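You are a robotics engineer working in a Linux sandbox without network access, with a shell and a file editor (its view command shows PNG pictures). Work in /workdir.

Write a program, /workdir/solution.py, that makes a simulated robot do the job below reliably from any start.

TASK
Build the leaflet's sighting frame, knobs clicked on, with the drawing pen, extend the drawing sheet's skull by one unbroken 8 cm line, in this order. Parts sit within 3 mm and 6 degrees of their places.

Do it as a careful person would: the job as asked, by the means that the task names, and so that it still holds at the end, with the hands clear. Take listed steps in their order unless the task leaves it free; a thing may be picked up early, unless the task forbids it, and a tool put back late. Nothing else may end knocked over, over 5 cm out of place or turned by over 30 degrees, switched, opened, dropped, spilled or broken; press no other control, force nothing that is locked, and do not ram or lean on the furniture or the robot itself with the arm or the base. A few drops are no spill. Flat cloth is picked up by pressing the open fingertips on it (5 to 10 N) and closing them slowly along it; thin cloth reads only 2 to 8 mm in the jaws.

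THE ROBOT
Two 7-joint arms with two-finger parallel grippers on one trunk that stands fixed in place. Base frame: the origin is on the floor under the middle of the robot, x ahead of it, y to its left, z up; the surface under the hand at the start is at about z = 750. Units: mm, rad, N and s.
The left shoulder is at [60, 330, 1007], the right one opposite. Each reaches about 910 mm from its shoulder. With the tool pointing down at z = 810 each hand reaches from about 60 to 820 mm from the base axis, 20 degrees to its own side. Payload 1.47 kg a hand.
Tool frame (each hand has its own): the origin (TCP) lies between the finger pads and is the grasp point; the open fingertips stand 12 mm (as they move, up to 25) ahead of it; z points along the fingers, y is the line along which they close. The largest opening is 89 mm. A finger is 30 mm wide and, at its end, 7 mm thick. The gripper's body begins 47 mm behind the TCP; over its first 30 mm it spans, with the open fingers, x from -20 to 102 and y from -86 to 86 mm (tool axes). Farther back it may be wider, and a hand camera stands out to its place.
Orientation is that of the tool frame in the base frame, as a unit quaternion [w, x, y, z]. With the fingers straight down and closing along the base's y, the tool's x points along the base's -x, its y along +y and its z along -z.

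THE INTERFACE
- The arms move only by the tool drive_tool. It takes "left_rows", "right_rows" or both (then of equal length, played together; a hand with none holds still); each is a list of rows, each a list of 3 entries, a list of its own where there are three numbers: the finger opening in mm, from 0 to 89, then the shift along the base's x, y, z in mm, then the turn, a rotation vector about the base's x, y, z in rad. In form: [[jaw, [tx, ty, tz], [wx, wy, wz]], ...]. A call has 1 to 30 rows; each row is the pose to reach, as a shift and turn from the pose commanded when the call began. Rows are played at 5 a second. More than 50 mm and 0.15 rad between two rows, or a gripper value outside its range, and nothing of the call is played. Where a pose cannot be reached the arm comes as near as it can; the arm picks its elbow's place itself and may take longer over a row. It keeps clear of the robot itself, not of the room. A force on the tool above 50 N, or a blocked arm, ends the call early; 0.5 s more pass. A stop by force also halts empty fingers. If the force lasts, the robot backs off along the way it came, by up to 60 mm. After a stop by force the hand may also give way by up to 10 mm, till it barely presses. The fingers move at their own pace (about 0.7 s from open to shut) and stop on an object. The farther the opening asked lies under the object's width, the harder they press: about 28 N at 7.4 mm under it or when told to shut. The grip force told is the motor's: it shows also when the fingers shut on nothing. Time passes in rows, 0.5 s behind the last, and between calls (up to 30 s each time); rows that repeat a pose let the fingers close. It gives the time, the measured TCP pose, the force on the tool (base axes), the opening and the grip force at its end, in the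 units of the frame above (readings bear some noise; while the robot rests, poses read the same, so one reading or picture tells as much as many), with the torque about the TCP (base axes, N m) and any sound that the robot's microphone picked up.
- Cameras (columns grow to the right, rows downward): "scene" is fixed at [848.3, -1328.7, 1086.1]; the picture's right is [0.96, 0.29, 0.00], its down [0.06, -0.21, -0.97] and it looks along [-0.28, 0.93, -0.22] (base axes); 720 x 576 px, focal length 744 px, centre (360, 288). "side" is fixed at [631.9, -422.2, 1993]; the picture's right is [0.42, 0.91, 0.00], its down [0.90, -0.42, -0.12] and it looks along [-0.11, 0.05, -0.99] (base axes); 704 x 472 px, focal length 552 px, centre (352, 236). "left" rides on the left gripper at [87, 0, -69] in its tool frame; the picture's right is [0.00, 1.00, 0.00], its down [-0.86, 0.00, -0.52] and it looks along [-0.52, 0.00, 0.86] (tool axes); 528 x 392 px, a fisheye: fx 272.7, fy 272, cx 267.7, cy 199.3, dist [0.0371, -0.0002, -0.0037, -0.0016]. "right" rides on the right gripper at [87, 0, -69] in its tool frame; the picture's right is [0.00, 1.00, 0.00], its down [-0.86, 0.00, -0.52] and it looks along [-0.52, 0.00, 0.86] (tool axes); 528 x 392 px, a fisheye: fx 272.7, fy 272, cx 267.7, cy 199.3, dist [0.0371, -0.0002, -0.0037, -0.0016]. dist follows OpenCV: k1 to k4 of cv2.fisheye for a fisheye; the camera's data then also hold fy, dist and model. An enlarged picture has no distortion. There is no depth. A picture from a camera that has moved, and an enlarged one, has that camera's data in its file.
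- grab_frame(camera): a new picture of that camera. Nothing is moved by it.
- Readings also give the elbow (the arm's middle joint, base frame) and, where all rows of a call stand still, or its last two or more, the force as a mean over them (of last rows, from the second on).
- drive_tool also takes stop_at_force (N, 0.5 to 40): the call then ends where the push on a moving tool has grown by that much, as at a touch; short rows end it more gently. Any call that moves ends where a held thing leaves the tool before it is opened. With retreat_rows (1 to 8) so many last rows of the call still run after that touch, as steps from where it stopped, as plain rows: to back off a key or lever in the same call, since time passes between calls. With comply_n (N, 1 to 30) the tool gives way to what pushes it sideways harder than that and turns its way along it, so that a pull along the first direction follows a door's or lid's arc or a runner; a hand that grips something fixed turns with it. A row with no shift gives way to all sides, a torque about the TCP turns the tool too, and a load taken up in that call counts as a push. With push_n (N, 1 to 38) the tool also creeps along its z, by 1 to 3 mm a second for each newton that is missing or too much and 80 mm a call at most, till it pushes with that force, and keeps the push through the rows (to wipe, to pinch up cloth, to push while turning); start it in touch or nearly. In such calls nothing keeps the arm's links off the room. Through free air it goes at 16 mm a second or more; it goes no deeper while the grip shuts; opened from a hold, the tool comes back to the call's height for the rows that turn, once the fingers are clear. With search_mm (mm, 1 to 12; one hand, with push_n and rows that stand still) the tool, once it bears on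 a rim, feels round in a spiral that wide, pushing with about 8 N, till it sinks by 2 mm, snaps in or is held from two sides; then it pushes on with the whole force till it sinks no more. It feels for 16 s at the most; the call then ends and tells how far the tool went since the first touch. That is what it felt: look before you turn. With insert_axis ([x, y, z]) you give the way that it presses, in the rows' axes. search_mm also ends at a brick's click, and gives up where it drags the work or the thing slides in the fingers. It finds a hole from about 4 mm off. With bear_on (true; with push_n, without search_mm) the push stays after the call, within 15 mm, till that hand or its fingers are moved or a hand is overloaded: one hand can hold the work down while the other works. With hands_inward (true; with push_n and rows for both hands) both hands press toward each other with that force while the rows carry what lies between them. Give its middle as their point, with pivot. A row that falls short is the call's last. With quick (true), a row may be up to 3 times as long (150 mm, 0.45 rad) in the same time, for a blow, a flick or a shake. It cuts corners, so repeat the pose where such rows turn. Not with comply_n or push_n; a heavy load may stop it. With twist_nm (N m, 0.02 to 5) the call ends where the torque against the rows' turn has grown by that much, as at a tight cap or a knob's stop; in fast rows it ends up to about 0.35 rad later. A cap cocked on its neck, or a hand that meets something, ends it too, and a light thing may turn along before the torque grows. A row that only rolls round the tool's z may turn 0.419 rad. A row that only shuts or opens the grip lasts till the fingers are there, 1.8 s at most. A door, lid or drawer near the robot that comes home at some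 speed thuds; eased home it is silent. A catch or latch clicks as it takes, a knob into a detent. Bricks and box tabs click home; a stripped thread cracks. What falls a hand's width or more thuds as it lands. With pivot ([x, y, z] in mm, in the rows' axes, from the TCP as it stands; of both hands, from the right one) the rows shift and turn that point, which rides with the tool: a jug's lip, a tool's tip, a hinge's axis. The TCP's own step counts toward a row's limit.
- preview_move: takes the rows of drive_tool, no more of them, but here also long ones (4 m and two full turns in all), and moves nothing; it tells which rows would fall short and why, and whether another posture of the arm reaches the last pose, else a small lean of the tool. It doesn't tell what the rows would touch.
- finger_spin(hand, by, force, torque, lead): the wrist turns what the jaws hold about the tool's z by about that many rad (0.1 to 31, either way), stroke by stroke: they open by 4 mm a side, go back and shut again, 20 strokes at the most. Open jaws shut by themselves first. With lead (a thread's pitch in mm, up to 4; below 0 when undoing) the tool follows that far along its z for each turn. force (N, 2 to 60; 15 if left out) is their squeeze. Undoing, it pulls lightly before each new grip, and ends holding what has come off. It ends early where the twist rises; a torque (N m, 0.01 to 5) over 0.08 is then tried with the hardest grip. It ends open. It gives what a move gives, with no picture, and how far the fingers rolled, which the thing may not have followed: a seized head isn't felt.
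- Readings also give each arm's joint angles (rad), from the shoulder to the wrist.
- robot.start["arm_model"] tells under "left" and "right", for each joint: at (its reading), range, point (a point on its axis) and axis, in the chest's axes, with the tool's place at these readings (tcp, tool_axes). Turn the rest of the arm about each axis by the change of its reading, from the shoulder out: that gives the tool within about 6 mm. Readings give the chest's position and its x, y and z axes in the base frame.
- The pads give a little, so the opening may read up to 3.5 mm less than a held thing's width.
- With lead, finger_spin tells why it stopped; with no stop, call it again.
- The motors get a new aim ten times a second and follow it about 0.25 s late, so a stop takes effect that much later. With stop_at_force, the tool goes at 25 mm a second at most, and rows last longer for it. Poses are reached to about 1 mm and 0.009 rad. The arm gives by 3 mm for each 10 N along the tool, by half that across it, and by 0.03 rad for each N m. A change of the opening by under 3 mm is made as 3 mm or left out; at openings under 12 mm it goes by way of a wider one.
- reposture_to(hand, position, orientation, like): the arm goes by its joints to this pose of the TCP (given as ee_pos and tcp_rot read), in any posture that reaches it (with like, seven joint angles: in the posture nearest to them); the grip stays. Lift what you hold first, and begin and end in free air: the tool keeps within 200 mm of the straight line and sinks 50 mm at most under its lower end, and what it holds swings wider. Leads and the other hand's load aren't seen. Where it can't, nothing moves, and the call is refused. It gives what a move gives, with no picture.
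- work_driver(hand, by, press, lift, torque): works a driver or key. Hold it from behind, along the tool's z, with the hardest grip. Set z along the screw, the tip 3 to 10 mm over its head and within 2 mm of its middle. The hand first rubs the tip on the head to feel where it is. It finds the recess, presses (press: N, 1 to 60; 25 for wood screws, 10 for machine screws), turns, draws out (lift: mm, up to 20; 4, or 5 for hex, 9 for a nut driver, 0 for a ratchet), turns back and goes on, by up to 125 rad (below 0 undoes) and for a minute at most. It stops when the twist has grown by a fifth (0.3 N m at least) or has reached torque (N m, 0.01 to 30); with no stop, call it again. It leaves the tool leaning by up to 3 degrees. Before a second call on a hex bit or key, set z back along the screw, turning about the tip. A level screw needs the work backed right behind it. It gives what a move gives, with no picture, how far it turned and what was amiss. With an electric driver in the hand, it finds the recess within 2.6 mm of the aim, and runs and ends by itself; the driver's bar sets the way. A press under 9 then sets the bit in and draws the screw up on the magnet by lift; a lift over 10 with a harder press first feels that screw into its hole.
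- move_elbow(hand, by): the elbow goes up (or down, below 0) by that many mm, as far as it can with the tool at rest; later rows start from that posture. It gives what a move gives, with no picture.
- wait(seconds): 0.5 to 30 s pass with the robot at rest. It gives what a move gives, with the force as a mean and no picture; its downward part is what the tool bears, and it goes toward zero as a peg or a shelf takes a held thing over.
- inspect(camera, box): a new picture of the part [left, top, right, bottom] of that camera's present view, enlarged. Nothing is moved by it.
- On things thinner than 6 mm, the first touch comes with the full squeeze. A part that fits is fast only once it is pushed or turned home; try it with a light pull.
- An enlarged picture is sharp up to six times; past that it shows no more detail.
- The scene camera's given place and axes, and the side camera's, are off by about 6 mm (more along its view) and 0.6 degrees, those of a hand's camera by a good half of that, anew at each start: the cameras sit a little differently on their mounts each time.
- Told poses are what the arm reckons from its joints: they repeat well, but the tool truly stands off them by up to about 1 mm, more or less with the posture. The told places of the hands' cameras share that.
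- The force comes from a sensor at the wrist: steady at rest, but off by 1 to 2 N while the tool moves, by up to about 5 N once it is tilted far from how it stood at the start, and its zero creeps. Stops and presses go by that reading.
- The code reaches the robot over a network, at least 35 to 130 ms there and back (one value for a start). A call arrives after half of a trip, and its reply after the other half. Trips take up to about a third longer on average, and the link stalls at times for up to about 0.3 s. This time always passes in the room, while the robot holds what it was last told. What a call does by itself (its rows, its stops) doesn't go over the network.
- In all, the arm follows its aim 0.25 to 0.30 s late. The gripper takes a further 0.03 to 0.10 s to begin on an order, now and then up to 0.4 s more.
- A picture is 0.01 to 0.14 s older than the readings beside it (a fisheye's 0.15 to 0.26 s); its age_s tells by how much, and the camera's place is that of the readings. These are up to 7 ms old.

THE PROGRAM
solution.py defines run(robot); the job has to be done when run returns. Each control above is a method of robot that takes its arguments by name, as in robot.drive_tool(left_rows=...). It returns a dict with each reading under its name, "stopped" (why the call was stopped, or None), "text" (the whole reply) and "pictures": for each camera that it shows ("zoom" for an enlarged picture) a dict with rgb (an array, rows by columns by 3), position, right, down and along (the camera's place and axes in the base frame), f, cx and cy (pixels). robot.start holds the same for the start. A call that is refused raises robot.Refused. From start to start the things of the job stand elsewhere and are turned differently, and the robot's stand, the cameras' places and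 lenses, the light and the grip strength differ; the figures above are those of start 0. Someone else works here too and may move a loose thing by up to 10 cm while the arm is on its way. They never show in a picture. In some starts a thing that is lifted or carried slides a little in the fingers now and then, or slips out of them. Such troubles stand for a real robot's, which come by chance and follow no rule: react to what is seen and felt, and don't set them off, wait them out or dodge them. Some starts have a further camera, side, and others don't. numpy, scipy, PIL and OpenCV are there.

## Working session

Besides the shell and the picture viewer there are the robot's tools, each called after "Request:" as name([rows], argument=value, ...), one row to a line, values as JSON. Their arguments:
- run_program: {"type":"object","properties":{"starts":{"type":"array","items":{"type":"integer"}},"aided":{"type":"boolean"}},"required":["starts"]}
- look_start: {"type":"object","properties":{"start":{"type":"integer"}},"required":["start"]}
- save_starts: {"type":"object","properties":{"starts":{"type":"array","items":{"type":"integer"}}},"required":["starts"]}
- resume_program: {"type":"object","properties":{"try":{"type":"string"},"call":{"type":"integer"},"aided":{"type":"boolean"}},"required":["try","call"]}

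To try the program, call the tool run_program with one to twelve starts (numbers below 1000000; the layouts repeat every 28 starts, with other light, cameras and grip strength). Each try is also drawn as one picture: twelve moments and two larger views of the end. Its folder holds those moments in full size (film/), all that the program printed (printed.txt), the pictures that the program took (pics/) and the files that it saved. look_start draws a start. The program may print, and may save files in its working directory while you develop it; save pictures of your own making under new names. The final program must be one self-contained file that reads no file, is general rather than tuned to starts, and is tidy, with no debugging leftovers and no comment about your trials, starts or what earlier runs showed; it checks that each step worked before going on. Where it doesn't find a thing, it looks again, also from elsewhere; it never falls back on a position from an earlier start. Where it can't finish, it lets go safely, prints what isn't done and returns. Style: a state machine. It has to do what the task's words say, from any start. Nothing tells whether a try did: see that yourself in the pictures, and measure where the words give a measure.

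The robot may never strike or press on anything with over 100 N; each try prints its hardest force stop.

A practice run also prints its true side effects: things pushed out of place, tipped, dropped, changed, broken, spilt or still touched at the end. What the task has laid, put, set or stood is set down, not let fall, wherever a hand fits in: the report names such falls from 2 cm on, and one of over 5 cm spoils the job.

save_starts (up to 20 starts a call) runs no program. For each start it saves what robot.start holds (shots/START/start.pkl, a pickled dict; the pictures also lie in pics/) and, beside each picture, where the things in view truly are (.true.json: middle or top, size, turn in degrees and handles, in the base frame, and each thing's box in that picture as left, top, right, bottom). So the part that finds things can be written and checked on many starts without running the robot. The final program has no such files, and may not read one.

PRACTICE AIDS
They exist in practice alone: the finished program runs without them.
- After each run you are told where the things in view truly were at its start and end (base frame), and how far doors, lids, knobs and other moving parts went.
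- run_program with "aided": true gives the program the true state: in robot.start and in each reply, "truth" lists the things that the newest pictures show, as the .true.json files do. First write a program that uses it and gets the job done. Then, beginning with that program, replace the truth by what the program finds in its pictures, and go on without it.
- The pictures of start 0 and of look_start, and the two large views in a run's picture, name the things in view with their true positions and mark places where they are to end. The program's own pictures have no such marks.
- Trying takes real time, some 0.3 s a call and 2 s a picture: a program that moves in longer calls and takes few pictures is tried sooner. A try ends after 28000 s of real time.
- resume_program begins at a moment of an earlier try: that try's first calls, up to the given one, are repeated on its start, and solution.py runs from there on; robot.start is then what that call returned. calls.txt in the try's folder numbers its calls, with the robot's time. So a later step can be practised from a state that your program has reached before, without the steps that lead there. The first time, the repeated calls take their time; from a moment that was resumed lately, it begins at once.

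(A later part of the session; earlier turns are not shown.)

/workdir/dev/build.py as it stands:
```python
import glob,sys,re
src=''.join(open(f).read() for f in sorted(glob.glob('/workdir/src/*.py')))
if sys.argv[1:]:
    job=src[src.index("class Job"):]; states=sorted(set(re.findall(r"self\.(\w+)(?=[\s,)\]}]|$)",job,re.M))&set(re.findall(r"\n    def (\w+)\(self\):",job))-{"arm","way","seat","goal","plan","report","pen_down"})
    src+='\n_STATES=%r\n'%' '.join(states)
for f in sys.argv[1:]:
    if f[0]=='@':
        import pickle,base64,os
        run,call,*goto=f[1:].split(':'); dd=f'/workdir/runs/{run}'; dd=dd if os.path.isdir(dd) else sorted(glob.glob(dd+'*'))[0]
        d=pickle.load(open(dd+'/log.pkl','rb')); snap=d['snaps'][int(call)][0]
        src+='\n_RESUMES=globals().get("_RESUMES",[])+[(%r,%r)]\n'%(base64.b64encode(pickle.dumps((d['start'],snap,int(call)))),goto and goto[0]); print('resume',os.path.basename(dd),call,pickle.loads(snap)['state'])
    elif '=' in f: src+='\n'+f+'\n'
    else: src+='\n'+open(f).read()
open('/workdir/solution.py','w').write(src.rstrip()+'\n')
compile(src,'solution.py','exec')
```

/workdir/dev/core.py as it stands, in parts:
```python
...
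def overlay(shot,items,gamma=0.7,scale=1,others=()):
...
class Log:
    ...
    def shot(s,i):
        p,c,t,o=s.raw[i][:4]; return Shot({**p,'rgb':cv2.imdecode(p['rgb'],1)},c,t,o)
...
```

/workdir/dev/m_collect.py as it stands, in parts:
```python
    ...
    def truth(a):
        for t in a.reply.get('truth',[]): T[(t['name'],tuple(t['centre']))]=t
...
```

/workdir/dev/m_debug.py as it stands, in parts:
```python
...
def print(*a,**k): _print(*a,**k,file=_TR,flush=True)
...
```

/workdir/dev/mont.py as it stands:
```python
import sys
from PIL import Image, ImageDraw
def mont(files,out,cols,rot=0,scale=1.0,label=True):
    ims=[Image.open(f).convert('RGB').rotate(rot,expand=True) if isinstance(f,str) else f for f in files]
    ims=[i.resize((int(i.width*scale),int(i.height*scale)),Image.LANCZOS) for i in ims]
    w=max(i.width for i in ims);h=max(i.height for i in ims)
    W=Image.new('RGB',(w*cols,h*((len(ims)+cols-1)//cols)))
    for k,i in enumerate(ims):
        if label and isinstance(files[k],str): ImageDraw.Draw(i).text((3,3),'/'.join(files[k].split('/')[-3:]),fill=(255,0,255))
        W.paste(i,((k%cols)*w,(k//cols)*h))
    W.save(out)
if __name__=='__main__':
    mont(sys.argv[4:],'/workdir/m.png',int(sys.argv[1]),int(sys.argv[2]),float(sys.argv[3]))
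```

Request:
run_program(starts=[31,47,109,76,4,104], aided=true)

```text
start 31: the program crashed; ended at 0 s after 0 calls; force stops 0; side effects: none; picture: runs/050_start31/film.png
truly, at the start (base frame, mm): frame base middle [401.0, -321.0, 761.0], turned 0.0 degrees; grooved post middle [478.0, 28.0, 836.0], turned -90.0 degrees; grooved post middle [478.0, -47.0, 836.0], turned -90.0 degrees; bottom rail middle [343.0, 173.0, 778.0], turned -90.0 degrees; grid pane middle [476.0, 168.0, 806.0], turned -90.0 degrees; top rail middle [408.0, 163.0, 780.0], turned -90.0 degrees; sight rod middle [413.0, 13.0, 790.0], turned -90.0 degrees; sight sleeve middle [413.0, -52.0, 788.0], turned -90.0 degrees; peep sight middle [323.0, 63.0, 792.0], turned -90.0 degrees; post knob middle [338.0, 3.0, 778.0], turned -90.0 degrees; post knob middle [346.0, -236.0, 760.0], turned 3.0 degrees; drawing pen middle [697.0, -75.0, 756.0], turned -173.0 degrees; drawing sheet middle [700.0, -204.0, 750.0], its own corners [[552.0, 1.0, 750.0], [550.0, -410.0, 758.0], [848.0, -410.0, 754.0], [848.0, 10.0, 754.0]], 100% lying open; frame board middle [398.0, 83.0, 764.0], turned -90.0 degrees
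truly, at the end (base frame, mm): frame base middle [401.0, -321.0, 761.0], turned 0.0 degrees; grooved post middle [478.0, 28.0, 836.0], turned -90.0 degrees; grooved post middle [478.0, -47.0, 836.0], turned -90.0 degrees; bottom rail middle [343.0, 173.0, 778.0], turned -90.0 degrees; grid pane middle [476.0, 168.0, 806.0], turned -90.0 degrees; top rail middle [408.0, 163.0, 780.0], turned -90.0 degrees; sight rod middle [413.0, 13.0, 790.0], turned -90.0 degrees; sight sleeve middle [413.0, -52.0, 788.0], turned -90.0 degrees; peep sight middle [323.0, 63.0, 792.0], turned -90.0 degrees; post knob middle [338.0, 3.0, 778.0], turned -90.0 degrees; post knob middle [346.0, -236.0, 760.0], turned 3.0 degrees; drawing pen middle [697.0, -75.0, 756.0], turned -173.0 degrees; drawing sheet middle [700.0, -204.0, 750.0], its own corners [[552.0, 1.0, 750.0], [550.0, -410.0, 758.0], [848.0, -410.0, 754.0], [848.0, 10.0, 754.0]], 100% lying open; frame board middle [398.0, 83.0, 764.0], turned -90.0 degrees
Traceback (most recent call last):
  File "solution.py", line 2758, in run
    if '_hook' in globals(): _hook(job)
                             ~~~~~^^^^^
  File "solution.py", line 2772, in _hook
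    _seed(job); rng=_RNG[0]; n=[0]
    ^^^^^
NameError: name '_seed' is not defined

start 47: the program crashed; ended at 0 s after 0 calls; force stops 0; side effects: none; picture: runs/050_start47/film.png
truly, at the start (base frame, mm): frame base middle [419.0, -177.0, 761.0], turned -78.0 degrees; grooved post middle [450.0, 121.0, 836.0], turned -98.0 degrees; grooved post middle [439.0, 47.0, 836.0], turned -98.0 degrees; bottom rail middle [337.0, 284.0, 778.0], turned -98.0 degrees; grid pane middle [468.0, 260.0, 806.0], turned -98.0 degrees; top rail middle [400.0, 265.0, 780.0], turned -98.0 degrees; sight rod middle [383.0, 115.0, 790.0], turned -98.0 degrees; sight sleeve middle [246.0, -93.0, 770.0], turned -156.0 degrees; peep sight middle [301.0, 178.0, 792.0], turned -98.0 degrees; post knob middle [308.0, 116.0, 778.0], turned -98.0 degrees; post knob middle [325.0, -82.0, 760.0], turned -97.0 degrees; drawing pen middle [697.0, 26.0, 756.0], turned -173.0 degrees; drawing sheet middle [700.0, -104.0, 750.0], its own corners [[552.0, 101.0, 750.0], [550.0, -309.0, 758.0], [848.0, -310.0, 754.0], [848.0, 110.0, 754.0]], 100% lying open; frame board middle [378.0, 187.0, 764.0], turned -98.0 degrees
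truly, at the end (base frame, mm): frame base middle [419.0, -177.0, 761.0], turned -78.0 degrees; grooved post middle [450.0, 121.0, 836.0], turned -98.0 degrees; grooved post middle [439.0, 47.0, 836.0], turned -98.0 degrees; bottom rail middle [337.0, 284.0, 778.0], turned -98.0 degrees; grid pane middle [468.0, 260.0, 806.0], turned -98.0 degrees; top rail middle [400.0, 265.0, 780.0], turned -98.0 degrees; sight rod middle [383.0, 115.0, 790.0], turned -98.0 degrees; sight sleeve middle [246.0, -93.0, 770.0], turned -156.0 degrees; peep sight middle [301.0, 178.0, 792.0], turned -98.0 degrees; post knob middle [308.0, 116.0, 778.0], turned -98.0 degrees; post knob middle [325.0, -82.0, 760.0], turned -97.0 degrees; drawing pen middle [697.0, 26.0, 756.0], turned -173.0 degrees; drawing sheet middle [700.0, -104.0, 750.0], its own corners [[552.0, 101.0, 750.0], [550.0, -309.0, 758.0], [848.0, -310.0, 754.0], [848.0, 110.0, 754.0]], 100% lying open; frame board middle [378.0, 187.0, 764.0], turned -98.0 degrees
Traceback (most recent call last):
  File "solution.py", line 2758, in run
    if '_hook' in globals(): _hook(job)
                             ~~~~~^^^^^
  File "solution.py", line 2772, in _hook
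    _seed(job); rng=_RNG[0]; n=[0]
    ^^^^^
NameError: name '_seed' is not defined

start 109: the program crashed; ended at 0 s after 0 calls; force stops 0; side effects: none; picture: runs/050_start109/film.png
truly, at the start (base frame, mm): frame base middle [407.0, -253.0, 761.0], turned -80.0 degrees; grooved post middle [444.0, 31.0, 836.0], turned -98.0 degrees; grooved post middle [434.0, -43.0, 836.0], turned -98.0 degrees; bottom rail middle [330.0, 193.0, 778.0], turned -98.0 degrees; grid pane middle [462.0, 170.0, 806.0], turned -98.0 degrees; top rail middle [393.0, 174.0, 780.0], turned -98.0 degrees; sight rod middle [378.0, 25.0, 790.0], turned -98.0 degrees; sight sleeve middle [369.0, -39.0, 788.0], turned -98.0 degrees; peep sight middle [295.0, 87.0, 792.0], turned -98.0 degrees; post knob middle [302.0, 25.0, 778.0], turned -98.0 degrees; post knob middle [265.0, -144.0, 760.0], turned 6.0 degrees; drawing pen middle [697.0, -24.0, 756.0], turned -173.0 degrees; drawing sheet middle [700.0, -154.0, 750.0], its own corners [[552.0, 51.0, 750.0], [550.0, -359.0, 758.0], [848.0, -360.0, 754.0], [848.0, 60.0, 754.0]], 100% lying open; graphite pencil middle [666.0, -423.0, 754.0], turned -2.0 degrees; frame board middle [372.0, 96.0, 764.0], turned -98.0 degrees; dip pen middle [665.0, -477.0, 754.0], turned 95.0 degrees
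truly, at the end (base frame, mm): frame base middle [407.0, -253.0, 761.0], turned -80.0 degrees; grooved post middle [444.0, 31.0, 836.0], turned -98.0 degrees; grooved post middle [434.0, -43.0, 836.0], turned -98.0 degrees; bottom rail middle [330.0, 193.0, 778.0], turned -98.0 degrees; grid pane middle [462.0, 170.0, 806.0], turned -98.0 degrees; top rail middle [393.0, 174.0, 780.0], turned -98.0 degrees; sight rod middle [378.0, 25.0, 790.0], turned -98.0 degrees; sight sleeve middle [369.0, -39.0, 788.0], turned -98.0 degrees; peep sight middle [295.0, 87.0, 792.0], turned -98.0 degrees; post knob middle [302.0, 25.0, 778.0], turned -98.0 degrees; post knob middle [265.0, -144.0, 760.0], turned 6.0 degrees; drawing pen middle [697.0, -24.0, 756.0], turned -173.0 degrees; drawing sheet middle [700.0, -154.0, 750.0], its own corners [[552.0, 51.0, 750.0], [550.0, -359.0, 758.0], [848.0, -360.0, 754.0], [848.0, 60.0, 754.0]], 100% lying open; graphite pencil middle [666.0, -423.0, 754.0], turned -2.0 degrees; frame board middle [372.0, 96.0, 764.0], turned -98.0 degrees; dip pen middle [665.0, -477.0, 754.0], turned 95.0 degrees
Traceback (most recent call last):
  File "solution.py", line 2758, in run
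    if '_hook' in globals(): _hook(job)
                             ~~~~~^^^^^
  File "solution.py", line 2772, in _hook
    _seed(job); rng=_RNG[0]; n=[0]
    ^^^^^
NameError: name '_seed' is not defined

start 76: the program crashed; ended at 0 s after 0 calls; force stops 0; side effects: none; picture: runs/050_start76/film.png
truly, at the start (base frame, mm): frame base middle [424.0, -238.0, 761.0], turned 11.0 degrees; grooved post middle [436.0, 23.0, 836.0], turned -85.0 degrees; grooved post middle [442.0, -51.0, 836.0], turned -85.0 degrees; bottom rail middle [288.0, 156.0, 778.0], turned -85.0 degrees; grid pane middle [421.0, 163.0, 806.0], turned -85.0 degrees; top rail middle [354.0, 152.0, 780.0], turned -85.0 degrees; sight rod middle [372.0, 3.0, 790.0], turned -85.0 degrees; sight sleeve middle [378.0, -62.0, 788.0], turned -85.0 degrees; peep sight middle [278.0, 45.0, 792.0], turned -85.0 degrees; post knob middle [298.0, -14.0, 778.0], turned -85.0 degrees; post knob middle [241.0, -149.0, 760.0], turned 120.0 degrees; drawing pen middle [697.0, -25.0, 756.0], turned -173.0 degrees; drawing sheet middle [700.0, -154.0, 750.0], its own corners [[552.0, 51.0, 750.0], [550.0, -360.0, 758.0], [848.0, -360.0, 754.0], [848.0, 60.0, 754.0]], 100% lying open; frame board middle [351.0, 71.0, 764.0], turned -85.0 degrees; pen cap middle [690.0, 34.0, 758.0], turned -173.0 degrees; brown wrapping paper middle [674.0, 303.0, 752.0], its own corners [[553.0, 415.0, 750.0], [608.0, 191.0, 752.0], [800.0, 179.0, 753.0], [740.0, 484.0, 756.0]], 100% lying open
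truly, at the end (base frame, mm): frame base middle [424.0, -238.0, 761.0], turned 11.0 degrees; grooved post middle [436.0, 23.0, 836.0], turned -85.0 degrees; grooved post middle [442.0, -51.0, 836.0], turned -85.0 degrees; bottom rail middle [288.0, 156.0, 778.0], turned -85.0 degrees; grid pane middle [421.0, 163.0, 806.0], turned -85.0 degrees; top rail middle [354.0, 152.0, 780.0], turned -85.0 degrees; sight rod middle [372.0, 3.0, 790.0], turned -85.0 degrees; sight sleeve middle [378.0, -62.0, 788.0], turned -85.0 degrees; peep sight middle [278.0, 45.0, 792.0], turned -85.0 degrees; post knob middle [298.0, -14.0, 778.0], turned -85.0 degrees; post knob middle [241.0, -149.0, 760.0], turned 120.0 degrees; drawing pen middle [697.0, -25.0, 756.0], turned -173.0 degrees; drawing sheet middle [700.0, -154.0, 750.0], its own corners [[552.0, 51.0, 750.0], [550.0, -360.0, 758.0], [848.0, -360.0, 754.0], [848.0, 60.0, 754.0]], 100% lying open; frame board middle [351.0, 71.0, 764.0], turned -85.0 degrees; pen cap middle [690.0, 34.0, 758.0], turned -173.0 degrees; brown wrapping paper middle [674.0, 303.0, 752.0], its own corners [[553.0, 415.0, 750.0], [608.0, 191.0, 752.0], [800.0, 179.0, 753.0], [740.0, 484.0, 756.0]], 100% lying open
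Traceback (most recent call last):
  File "solution.py", line 2758, in run
    if '_hook' in globals(): _hook(job)
                             ~~~~~^^^^^
  File "solution.py", line 2772, in _hook
    _seed(job); rng=_RNG[0]; n=[0]
    ^^^^^
NameError: name '_seed' is not defined

start 4: the program crashed; ended at 0 s after 0 calls; force stops 0; side effects: none; picture: runs/050_start4/film.png
truly, at the start (base frame, mm): frame base middle [384.0, -175.0, 761.0], turned -104.0 degrees; grooved post middle [451.0, 130.0, 836.0], turned -94.0 degrees; grooved post middle [445.0, 55.0, 836.0], turned -94.0 degrees; bottom rail middle [327.0, 285.0, 778.0], turned -94.0 degrees; grid pane middle [459.0, 270.0, 806.0], turned -94.0 degrees; top rail middle [391.0, 270.0, 780.0], turned -94.0 degrees; sight rod middle [385.0, 120.0, 790.0], turned -94.0 degrees; sight sleeve middle [380.0, 55.0, 788.0], turned -94.0 degrees; peep sight middle [299.0, 176.0, 792.0], turned -94.0 degrees; post knob middle [309.0, 116.0, 778.0], turned -94.0 degrees; post knob middle [305.0, 56.0, 778.0], turned -94.0 degrees; drawing pen middle [697.0, 25.0, 756.0], turned -173.0 degrees; drawing sheet middle [700.0, -104.0, 750.0], its own corners [[552.0, 101.0, 750.0], [550.0, -310.0, 758.0], [848.0, -310.0, 754.0], [848.0, 110.0, 754.0]], 100% lying open; frame board middle [375.0, 191.0, 764.0], turned -94.0 degrees; brown wrapping paper middle [674.0, 353.0, 752.0], its own corners [[553.0, 465.0, 750.0], [608.0, 241.0, 752.0], [800.0, 229.0, 753.0], [740.0, 534.0, 756.0]], 100% lying open; buff packing paper middle [709.0, 358.0, 752.0], its own corners [[589.0, 524.0, 756.0], [594.0, 211.0, 760.0], [824.0, 204.0, 761.0], [829.0, 524.0, 756.0]], 100% lying open
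truly, at the end (base frame, mm): frame base middle [384.0, -175.0, 761.0], turned -104.0 degrees; grooved post middle [451.0, 130.0, 836.0], turned -94.0 degrees; grooved post middle [445.0, 55.0, 836.0], turned -94.0 degrees; bottom rail middle [327.0, 285.0, 778.0], turned -94.0 degrees; grid pane middle [459.0, 270.0, 806.0], turned -94.0 degrees; top rail middle [391.0, 270.0, 780.0], turned -94.0 degrees; sight rod middle [385.0, 120.0, 790.0], turned -94.0 degrees; sight sleeve middle [380.0, 55.0, 788.0], turned -94.0 degrees; peep sight middle [299.0, 176.0, 792.0], turned -94.0 degrees; post knob middle [309.0, 116.0, 778.0], turned -94.0 degrees; post knob middle [305.0, 56.0, 778.0], turned -94.0 degrees; drawing pen middle [697.0, 25.0, 756.0], turned -173.0 degrees; drawing sheet middle [700.0, -104.0, 750.0], its own corners [[552.0, 101.0, 750.0], [550.0, -310.0, 758.0], [848.0, -310.0, 754.0], [848.0, 110.0, 754.0]], 100% lying open; frame board middle [375.0, 191.0, 764.0], turned -94.0 degrees; brown wrapping paper middle [674.0, 353.0, 752.0], its own corners [[553.0, 465.0, 750.0], [608.0, 241.0, 752.0], [800.0, 229.0, 753.0], [740.0, 534.0, 756.0]], 100% lying open; buff packing paper middle [709.0, 358.0, 752.0], its own corners [[589.0, 524.0, 756.0], [594.0, 211.0, 760.0], [824.0, 204.0, 761.0], [829.0, 524.0, 756.0]], 100% lying open
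Traceback (most recent call last):
  File "solution.py", line 2758, in run
    if '_hook' in globals(): _hook(job)
                             ~~~~~^^^^^
  File "solution.py", line 2772, in _hook
    _seed(job); rng=_RNG[0]; n=[0]
    ^^^^^
NameError: name '_seed' is not defined

start 104: the program crashed; ended at 0 s after 0 calls; force stops 0; side effects: none; picture: runs/050_start104/film.png
truly, at the start (base frame, mm): frame base middle [424.0, -238.0, 761.0], turned 11.0 degrees; grooved post middle [436.0, 23.0, 836.0], turned -85.0 degrees; grooved post middle [442.0, -51.0, 836.0], turned -85.0 degrees; bottom rail middle [288.0, 156.0, 778.0], turned -85.0 degrees; grid pane middle [421.0, 163.0, 806.0], turned -85.0 degrees; top rail middle [354.0, 152.0, 780.0], turned -85.0 degrees; sight rod middle [372.0, 3.0, 790.0], turned -85.0 degrees; sight sleeve middle [378.0, -62.0, 788.0], turned -85.0 degrees; peep sight middle [278.0, 45.0, 792.0], turned -85.0 degrees; post knob middle [298.0, -14.0, 778.0], turned -85.0 degrees; post knob middle [241.0, -149.0, 760.0], turned 120.0 degrees; drawing pen middle [697.0, -24.0, 756.0], turned -173.0 degrees; drawing sheet middle [700.0, -154.0, 750.0], its own corners [[552.0, 51.0, 750.0], [550.0, -359.0, 758.0], [848.0, -360.0, 754.0], [848.0, 60.0, 754.0]], 100% lying open; frame board middle [351.0, 71.0, 764.0], turned -85.0 degrees; pen cap middle [690.0, 34.0, 758.0], turned -173.0 degrees; graphite pencil middle [666.0, -423.0, 754.0], turned -2.0 degrees
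truly, at the end (base frame, mm): frame base middle [424.0, -238.0, 761.0], turned 11.0 degrees; grooved post middle [436.0, 23.0, 836.0], turned -85.0 degrees; grooved post middle [442.0, -51.0, 836.0], turned -85.0 degrees; bottom rail middle [288.0, 156.0, 778.0], turned -85.0 degrees; grid pane middle [421.0, 163.0, 806.0], turned -85.0 degrees; top rail middle [354.0, 152.0, 780.0], turned -85.0 degrees; sight rod middle [372.0, 3.0, 790.0], turned -85.0 degrees; sight sleeve middle [378.0, -62.0, 788.0], turned -85.0 degrees; peep sight middle [278.0, 45.0, 792.0], turned -85.0 degrees; post knob middle [298.0, -14.0, 778.0], turned -85.0 degrees; post knob middle [241.0, -149.0, 760.0], turned 120.0 degrees; drawing pen middle [697.0, -24.0, 756.0], turned -173.0 degrees; drawing sheet middle [700.0, -154.0, 750.0], its own corners [[552.0, 51.0, 750.0], [550.0, -359.0, 758.0], [848.0, -360.0, 754.0], [848.0, 60.0, 754.0]], 100% lying open; frame board middle [351.0, 71.0, 764.0], turned -85.0 degrees; pen cap middle [690.0, 34.0, 758.0], turned -173.0 degrees; graphite pencil middle [666.0, -423.0, 754.0], turned -2.0 degrees
Traceback (most recent call last):
  File "solution.py", line 2758, in run
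    if '_hook' in globals(): _hook(job)
                             ~~~~~^^^^^
  File "solution.py", line 2772, in _hook
    _seed(job); rng=_RNG[0]; n=[0]
    ^^^^^
NameError: name '_seed' is not defined
```

```bash
cd /workdir && python dev/build.py dev/m_debug.py dev/h_drop.py dev/h_knob.py "_LOOPS=6" && python -m pyflakes solution.py 2>&1 | head
```

```text
python3.13: No module named pyflakes
```

Request:
run_program(starts=[31], aided=true)

```text
start 31: the program ran to its end; ended at 606 s after 294 calls; force stops 0; side effects: none; picture: runs/051_start31/film.png
truly, at the start (base frame, mm): frame base middle [401.0, -321.0, 761.0], turned 0.0 degrees; grooved post middle [478.0, 28.0, 836.0], turned -90.0 degrees; grooved post middle [478.0, -47.0, 836.0], turned -90.0 degrees; bottom rail middle [343.0, 173.0, 778.0], turned -90.0 degrees; grid pane middle [476.0, 168.0, 806.0], turned -90.0 degrees; top rail middle [408.0, 163.0, 780.0], turned -90.0 degrees; sight rod middle [413.0, 13.0, 790.0], turned -90.0 degrees; sight sleeve middle [413.0, -52.0, 788.0], turned -90.0 degrees; peep sight middle [323.0, 63.0, 792.0], turned -90.0 degrees; post knob middle [338.0, 3.0, 778.0], turned -90.0 degrees; post knob middle [346.0, -236.0, 760.0], turned 3.0 degrees; drawing pen middle [697.0, -75.0, 756.0], turned -173.0 degrees; drawing sheet middle [700.0, -204.0, 750.0], its own corners [[552.0, 1.0, 750.0], [550.0, -410.0, 758.0], [848.0, -410.0, 754.0], [848.0, 10.0, 754.0]], 100% lying open; frame board middle [398.0, 83.0, 764.0], turned -90.0 degrees
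truly, at the end (base frame, mm): frame base middle [401.0, -321.0, 761.0], turned 0.0 degrees; grooved post middle [478.0, 28.0, 836.0], turned -90.0 degrees; grooved post middle [478.0, -47.0, 836.0], turned -90.0 degrees; bottom rail middle [343.0, 173.0, 778.0], turned -90.0 degrees; grid pane middle [476.0, 168.0, 806.0], turned -90.0 degrees; top rail middle [408.0, 163.0, 780.0], turned -90.0 degrees; sight rod middle [413.0, 13.0, 790.0], turned -90.0 degrees; sight sleeve middle [413.0, -52.0, 788.0], turned -90.0 degrees; peep sight middle [323.0, 63.0, 792.0], turned -90.0 degrees; post knob middle [465.0, -254.0, 781.0], turned 119.0 degrees; post knob middle [346.0, -236.0, 760.0], turned 3.0 degrees; drawing pen middle [861.0, -117.0, 756.0], turned -8.0 degrees; drawing sheet middle [652.0, -181.0, 755.0], its own corners [[602.0, 66.0, 759.0], [445.0, -305.0, 813.0], [701.0, -430.0, 754.0], [873.0, -48.0, 766.0]], 100% lying open; frame leaflet middle [362.0, -658.0, 883.0], turned -83.0 degrees
SUMMARY seated 10 calls 294 MB 294 events ["1/['0']"]
```

```bash
cd /workdir && grep -v "fit#" runs/051_start31/trace.txt | cut -c1-170 | sed -n 14,70p
```

```text
    18 t34 drive l n9 j89 [-65.6 72.6 9.1]  -> [305.4 620.6 1132.6] F[-0.2 -0.1 0.8] w88.7 g0  
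    19 t36 drive l n8 j89 [-76.0 50.3 8.8]  -> [229.0 670.8 1142.5] F[-0.2 -0.3 1.1] w88.7 g0  
    21 t40 drive l n8 j89 [-79.3 29.1 8.3]  -> [149.8 700.0 1149.7] F[-0.4 0.0 0.4] w88.7 g0  
  == approach knob @21
    22 t42 drive r n5 j89 [4.4 124.9 -124.9]  -> [404.2 -95.1 965.5] F[0.0 0.1 0.7] w88.7 g0  
    24 t44 drive r n5 j89 [-67.2 98.0 -99.3]  -> [336.4 2.7 865.9] F[0.0 -0.2 -0.1] w88.7 g0  
      posture differs [0.54 0.02 0.34 2.33 -0.01 0.79 -1.47] [0.88 0.02 0.00 2.33 0.00 0.79 -1.48]
  == grasp knob @26
    27 t48 drive r n2 j34 [0.0 0.0 0.0]  -> [336.8 2.6 865.9] F[0.0 -0.2 0.1] w34.0 g0  
    28 t48 drive r n1 j34 [2.0 -0.2 -29.8]  -> [339.0 2.6 835.5] F[-0.2 -0.1 0.1] w34.0 g0  
    29 t51 drive r n4 j34 [0.0 -0.0 -40.0] {'stop_at_force': 4} -> [338.7 2.4 795.8] F[-0.2 -0.1 0.3] w34.0 g0  
    30 t52 drive r n2 j0 [0.0 0.0 0.0]  -> [338.8 2.4 795.9] F[0.0 0.0 0.4] w19.6 g28  
  == lift knob @30
    31 t54 drive r n3 j0 [0.0 0.0 30.0]  -> [339.1 2.7 825.9] F[-0.1 -0.1 -0.4] w19.6 g28  
  == use knob @31
  == carry knob @31
    32 t55 drive r n2 j0 [-0.0 -0.0 39.8]  -> [338.6 2.5 865.5] F[0.0 0.0 -0.5] w19.6 g28  
    33 t57 drive r n9 j0 [-17.5 -276.6 102.2]  -> [321.2 -274.6 967.9] F[-0.2 0.2 0.0] w19.6 g28  
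  ** HELD True [321.6 -274.2 949.8] true [321.0, -274.0, 950.0] tilt 0
    35 t61 drive r n9 j0 [27.3 -3.4 9.6]  -> [349.2 -277.0 977.1] F[-0.1 -0.1 -0.4] w19.6 g28  
    36 t63 drive r n9 j0 [34.1 -2.8 -3.9]  -> [383.0 -280.8 973.2] F[0.0 0.1 -0.5] w19.6 g28  
    38 t67 drive r n9 j0 [33.8 -1.4 -17.5]  -> [417.4 -281.8 956.2] F[-0.1 0.0 -0.3] w19.6 g28  
    39 t69 drive r n8 j0 [25.7 0.0 -26.2]  -> [443.0 -281.9 929.8] F[0.1 0.1 -0.3] w19.6 g28  
    40 t72 drive r n8 j0 [18.0 1.0 -34.5]  -> [460.9 -280.5 895.2] F[0.2 0.1 -0.1] w19.6 g28  
    42 t75 drive r n8 j0 [7.1 1.5 -38.9]  -> [467.4 -279.7 856.6] F[0.4 0.2 -0.4] w19.6 g28  
    44 t78 drive r n2 j0 [0.2 0.1 -20.0] {'stop_at_force': 5} -> [467.5 -278.8 836.5] F[0.3 0.3 -0.3] w19.6 g28  
    45 t78 drive r n1 j0 [0.0 0.0 -30.0]  -> [467.4 -279.4 806.9] F[0.2 0.2 -0.2] w19.6 g28  
    46 t80 drive r n2 j28 [0.0 0.0 0.0]  -> [467.5 -279.3 807.0] F[0.4 0.1 0.5] w28.4 g0  
    47 t81 drive r n4 j28 [0.0 0.0 70.0]  -> [467.3 -279.4 876.6] F[0.2 0.3 0.1] w28.1 g0  
    48 t83 drive r n2 j88 [0.0 0.0 0.0]  -> [467.7 -279.2 876.7] F[0.4 0.1 0.0] w88.0 g0  
  ** TOSSED 70 [454.0 -290.2 801.8]
  == search knob @48
    49 t85 drive r n7 j88 [5.9 18.3 68.7]  -> [473.2 -261.3 944.9] F[0.1 0.1 0.0] w88.0 g0  
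    50 t87 drive r n6 j88 [-20.4 21.8 42.7]  -> [453.4 -238.8 988.2] F[-0.1 -0.1 0.1] w88.0 g0  
    52 t90 drive r n9 j88 [-6.6 1.5 -3.1]  -> [446.6 -237.8 984.8] F[-0.2 -0.1 0.1] w88.0 g0  
    53 t93 drive r n9 j88 [-5.4 2.4 -1.6]  -> [441.3 -235.0 983.2] F[0.1 -0.2 0.0] w88.0 g0  
    54 t95 drive r n9 j88 [-4.0 3.0 -0.0]  -> [437.1 -232.3 982.9] F[0.0 0.0 0.1] w88.0 g0  
    55 t98 drive r n9 j88 [-2.5 3.2 1.6]  -> [434.4 -229.0 985.2] F[0.1 -0.2 0.1] w88.0 g0  
      guess#22 r150 ev=0.64 s=0.64 v=1.0 tone=0.72 at=[463.9 -300.7 779.1] tilt=11 true [463.0, -300.0, 781.0] tilt 84
    58 t108 drive r n9 j88 [8.7 -8.2 -27.7]  -> [443.1 -237.4 956.5] F[-0.3 0.0 0.1] w88.0 g0  
    59 t110 drive r n9 j88 [7.7 -6.3 -26.7]  -> [450.9 -243.8 930.2] F[-0.1 0.0 0.3] w88.0 g0  
    61 t114 drive r n9 j88 [6.7 -4.3 -27.1]  -> [457.6 -247.6 903.3] F[0.0 -0.1 0.2] w88.0 g0  
    63 t117 drive r n9 j88 [5.0 -1.7 -26.3]  -> [463.0 -249.9 877.2] F[0.0 -0.1 0.4] w88.0 g0  
    66 t121 drive r n9 j88 [0.7 -10.7 0.5]  -> [463.2 -260.6 877.7] F[0.0 -0.1 0.1] w88.0 g0  
    68 t125 drive r n9 j88 [2.6 -10.7 2.2]  -> [466.3 -271.8 880.2] F[-0.2 -0.2 0.0] w88.0 g0  
    70 t129 drive r n9 j88 [4.1 -11.0 3.7]  -> [470.3 -282.4 883.5] F[-0.2 -0.3 0.1] w88.0 g0  
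    71 t131 drive r n9 j88 [5.6 -11.8 5.2]  -> [475.8 -293.4 888.9] F[0.0 0.2 0.3] w88.0 g0  
      guess#24 r12 ev=0.53 s=0.53 v=1.0 tone=0.74 at=[463.8 -301.4 777.9] tilt=83 true [463.0, -300.0, 781.0] tilt 84
  == take_stock knob @72
  == choose knob @72
      way lay right cost 5.0 lean 0.85 from [455 -305 777] tilt 83 to [330 337 752] 16s
  == approach knob @72
    73 t156 drive r n10 j88 [22.2 3.7 -16.5]  -> [498.6 -289.9 872.5] F[0.2 0.2 0.4] w88.0 g0  
    74 t159 drive r n9 j88 [2.6 3.8 -13.9]  -> [500.9 -285.8 858.6] F[0.2 0.2 0.2] w88.0 g0  
  == grasp knob @75
    76 t161 drive r n2 j28 [0.0 0.0 0.0]  -> [500.9 -285.8 858.7] F[0.1 0.3 0.0] w28.1 g0  
    77 t162 drive r n1 j28 [-0.9 0.9 -27.8]  -> [500.4 -285.2 830.6] F[0.0 0.2 0.2] w28.1 g0  
```

View /workdir/runs/051_start31/film.png

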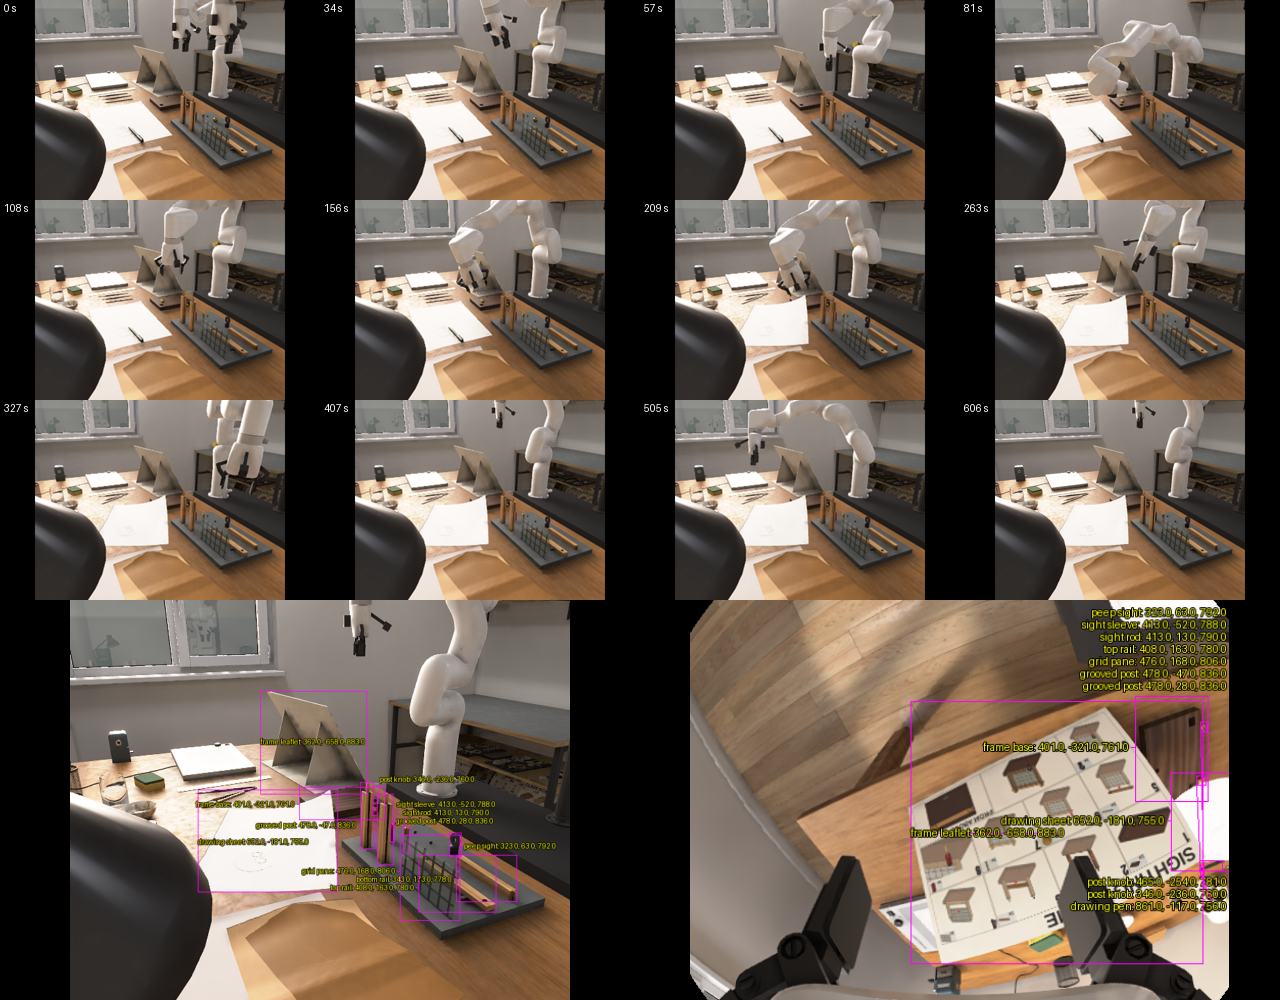

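```bash
cd /workdir && export OMP_NUM_THREADS=1 OPENBLAS_NUM_THREADS=1 && awk '/== approach knob @72/{p=1} p' runs/051_start31/trace.txt | cut -c1-190 | head -36; grep "==\|!!\|guess" runs/051_start31/trace.txt | tail -14 | cut -c1-170; rm -f m.png; ls runs/051_start31/pics | grep png | sed -n 10,26p | tr '\n' ' '
```

```text
  == approach knob @72
    73 t156 drive r n10 j88 [22.2 3.7 -16.5]  -> [498.6 -289.9 872.5] F[0.2 0.2 0.4] w88.0 g0  
    74 t159 drive r n9 j88 [2.6 3.8 -13.9]  -> [500.9 -285.8 858.6] F[0.2 0.2 0.2] w88.0 g0  
      fit#25 knob s=0.76/1.0 d=[-2.1 1.0 2.8] r=[-4 16 -10] at=[452.5 -304.0 779.7]
  == grasp knob @75
    76 t161 drive r n2 j28 [0.0 0.0 0.0]  -> [500.9 -285.8 858.7] F[0.1 0.3 0.0] w28.1 g0  
    77 t162 drive r n1 j28 [-0.9 0.9 -27.8]  -> [500.4 -285.2 830.6] F[0.0 0.2 0.2] w28.1 g0  
    78 t164 drive r n4 j28 [-28.4 -11.1 -25.9] {'stop_at_force': 4} -> [471.1 -296.4 804.7] F[0.3 0.1 0.2] w28.1 g0  
    79 t165 drive r n2 j0 [0.0 0.0 0.0]  -> [471.1 -296.4 804.8] F[0.4 0.3 0.2] w20.0 g28  
  == lift knob @79
    80 t166 drive r n3 j0 [0.0 0.0 30.0]  -> [471.7 -296.5 834.9] F[0.5 0.1 -0.2] w20.0 g28  
    81 t168 drive r n2 j0 [-0.2 -0.0 39.8]  -> [470.9 -296.7 874.7] F[0.4 0.3 -0.4] w20.0 g28  
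    82 t170 drive r n4 j0 [7.2 53.5 0.2]  -> [479.0 -242.9 875.4] F[0.2 0.0 -0.2] w20.0 g28  
    83 t171 drive r n3 j0 [0.0 0.0 -26.0] {'stop_at_force': 5} -> [478.4 -242.7 848.6] F[0.2 0.3 0.1] w20.0 g28  
    84 t172 drive r n1 j0 [0.0 0.0 -30.0]  -> [478.6 -243.3 819.0] F[0.2 0.4 -0.2] w20.0 g28  
    85 t173 drive r n2 j28 [0.0 0.0 0.0]  -> [478.8 -242.9 818.4] F[0.5 0.5 1.3] w28.8 g0  
    86 t175 drive r n4 j28 [0.0 0.0 70.0]  -> [478.5 -243.3 887.9] F[0.3 -0.1 -0.3] w28.8 g0  
    87 t176 drive r n2 j88 [0.0 0.0 0.0]  -> [478.5 -243.0 888.4] F[0.3 0.2 0.1] w88.4 g0  
  ** TOSSED 107 [465.6 -254.3 798.8]
  == search knob @87
    88 t179 drive r n9 j88 [13.3 -36.2 45.8]  -> [491.5 -279.7 934.6] F[-0.1 0.0 -0.4] w88.4 g0  
    90 t183 drive r n8 j88 [-7.0 -36.1 50.4]  -> [484.6 -315.4 984.3] F[0.0 -0.3 0.0] w88.4 g0  
    92 t186 drive r n7 j88 [-19.4 0.6 -0.7]  -> [464.8 -314.5 984.1] F[0.0 0.1 -0.1] w88.4 g0  
    93 t188 drive r n7 j88 [-20.2 0.4 0.9]  -> [444.9 -314.6 985.4] F[0.0 -0.1 0.1] w88.4 g0  
      guess#26 r150 ev=0.72 s=0.72 v=1.0 tone=0.82 at=[465.9 -254.8 779.3] tilt=9 true [465.0, -254.0, 781.0] tilt 84
    95 t198 drive r n9 j88 [19.8 110.7 -107.7]  -> [465.3 -203.0 876.7] F[0.0 -0.1 0.2] w88.4 g0  
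    98 t202 drive r n10 j88 [19.1 -17.1 -0.8]  -> [483.7 -220.9 876.7] F[-0.1 0.2 0.1] w88.4 g0  
    99 t205 drive r n9 j88 [14.8 -12.4 -1.7]  -> [498.9 -233.3 874.8] F[0.0 -0.3 0.1] w88.4 g0  
    101 t208 drive r n9 j88 [13.3 -9.7 -1.5]  -> [512.1 -243.6 873.5] F[0.1 0.1 0.3] w88.4 g0  
    103 t212 drive r n9 j88 [12.8 -8.2 -0.6]  -> [525.1 -251.0 873.2] F[0.2 0.3 0.2] w88.4 g0  
      fit#27 knob s=0.23/1.0 d=[-0.4 -1.9 3.5] r=[8 -2 14] at=[463.1 -250.8 792.9]
      guess#28 r12 ev=0.27 s=0.46 v=1.0 tone=0.35 at=[465.2 -256.0 784.6] tilt=146 true [465.0, -254.0, 781.0] tilt 84
    106 t223 drive r n8 j88 [4.8 -62.8 35.4]  -> [530.1 -314.4 908.2] F[0.2 0.5 0.4] w88.4 g0  
    107 t225 drive r n7 j88 [8.2 -61.9 40.1]  -> [537.4 -375.8 947.8] F[0.2 0.1 0.1] w88.4 g0  
    110 t230 drive r n10 j88 [-12.8 27.9 6.6]  -> [525.7 -348.4 955.2] F[0.3 0.3 0.2] w88.4 g0  
    111 t232 drive r n10 j88 [-9.0 19.8 11.5]  -> [516.6 -328.8 966.1] F[0.2 0.3 0.3] w88.4 g0  
  == carry knob @31
  == search knob @48
      guess#22 r150 ev=0.64 s=0.64 v=1.0 tone=0.72 at=[463.9 -300.7 779.1] tilt=11 true [463.0, -300.0, 781.0] tilt 84
      guess#24 r12 ev=0.53 s=0.53 v=1.0 tone=0.74 at=[463.8 -301.4 777.9] tilt=83 true [463.0, -300.0, 781.0] tilt 84
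  == take_stock knob @72
  == choose knob @72
  == approach knob @72
  == grasp knob @75
  == lift knob @79
  == search knob @87
      guess#26 r150 ev=0.72 s=0.72 v=1.0 tone=0.82 at=[465.9 -254.8 779.3] tilt=9 true [465.0, -254.0, 781.0] tilt 84
      guess#28 r12 ev=0.27 s=0.46 v=1.0 tone=0.35 at=[465.2 -256.0 784.6] tilt=146 true [465.0, -254.0, 781.0] tilt 84
  == give_up knob @287
  == withdraw knob @287
011_left.png 032_zoom.png 042_zoom.png 064_zoom.png 072_zoom.png 082_zoom.png 091_zoom.png 095_zoom.png 113_zoom.png 117_zoom.png 121_zoom.png 130_zoom.png 135_zoom.png 141_zoom.png 144_zoom.png 152_zoom.png 156_zoom.png 
```

```bash
cd /workdir && export OMP_NUM_THREADS=1 OPENBLAS_NUM_THREADS=1 && cat > /tmp/a.py <<'EOF'
exec(open('/workdir/dev/core.py').read())
L=Log('051_start31')
for n,t in sorted(L.truth.values(),key=lambda v:v[0]):
    if t['name'] in('drawing sheet','drawing pen'): print(n,t['name'],t['centre'],t.get('yaw'),t.get('tilt'))
ims=[]
for i,r in enumerate(L.raw):
    if 85<r[4]<112:
        im=overlay(L.shot(i),[],1,.75); ImageDraw.Draw(im).text((3,3),str(r[4]),fill=(255,0,255)); ims.append(im)
mont(ims[:6],'/workdir/m.png',3)
EOF
rm -f m.png; python /tmp/a.py | head -30
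```

```text
84 drawing sheet [700.0, -204.0, 750.0] None None
85 drawing pen [697.0, -75.0, 756.0] -173.0 90
85 drawing sheet [699.0, -204.0, 750.0] None None
86 drawing pen [680.0, -75.0, 759.0] -169.0 88
87 drawing sheet [684.0, -204.0, 769.0] None None
87 drawing pen [701.0, -73.0, 758.0] 8.0 88
88 drawing sheet [710.0, -284.0, 860.0] None None
89 drawing sheet [708.0, -286.0, 859.0] None None
90 drawing sheet [613.0, -434.0, 954.0] None None
91 drawing sheet [610.0, -429.0, 952.0] None None
92 drawing sheet [550.0, -466.0, 949.0] None None
93 drawing sheet [445.0, -497.0, 985.0] None None
94 drawing sheet [451.0, -493.0, 984.0] None None
95 drawing sheet [513.0, -333.0, 889.0] None None
96 drawing sheet [515.0, -336.0, 891.0] None None
97 drawing sheet [516.0, -338.0, 893.0] None None
98 drawing sheet [639.0, -321.0, 860.0] None None
99 drawing sheet [680.0, -242.0, 820.0] None None
100 drawing sheet [681.0, -241.0, 820.0] None None
294 drawing pen [861.0, -117.0, 756.0] -8.0 90
294 drawing sheet [652.0, -181.0, 755.0] None None
```

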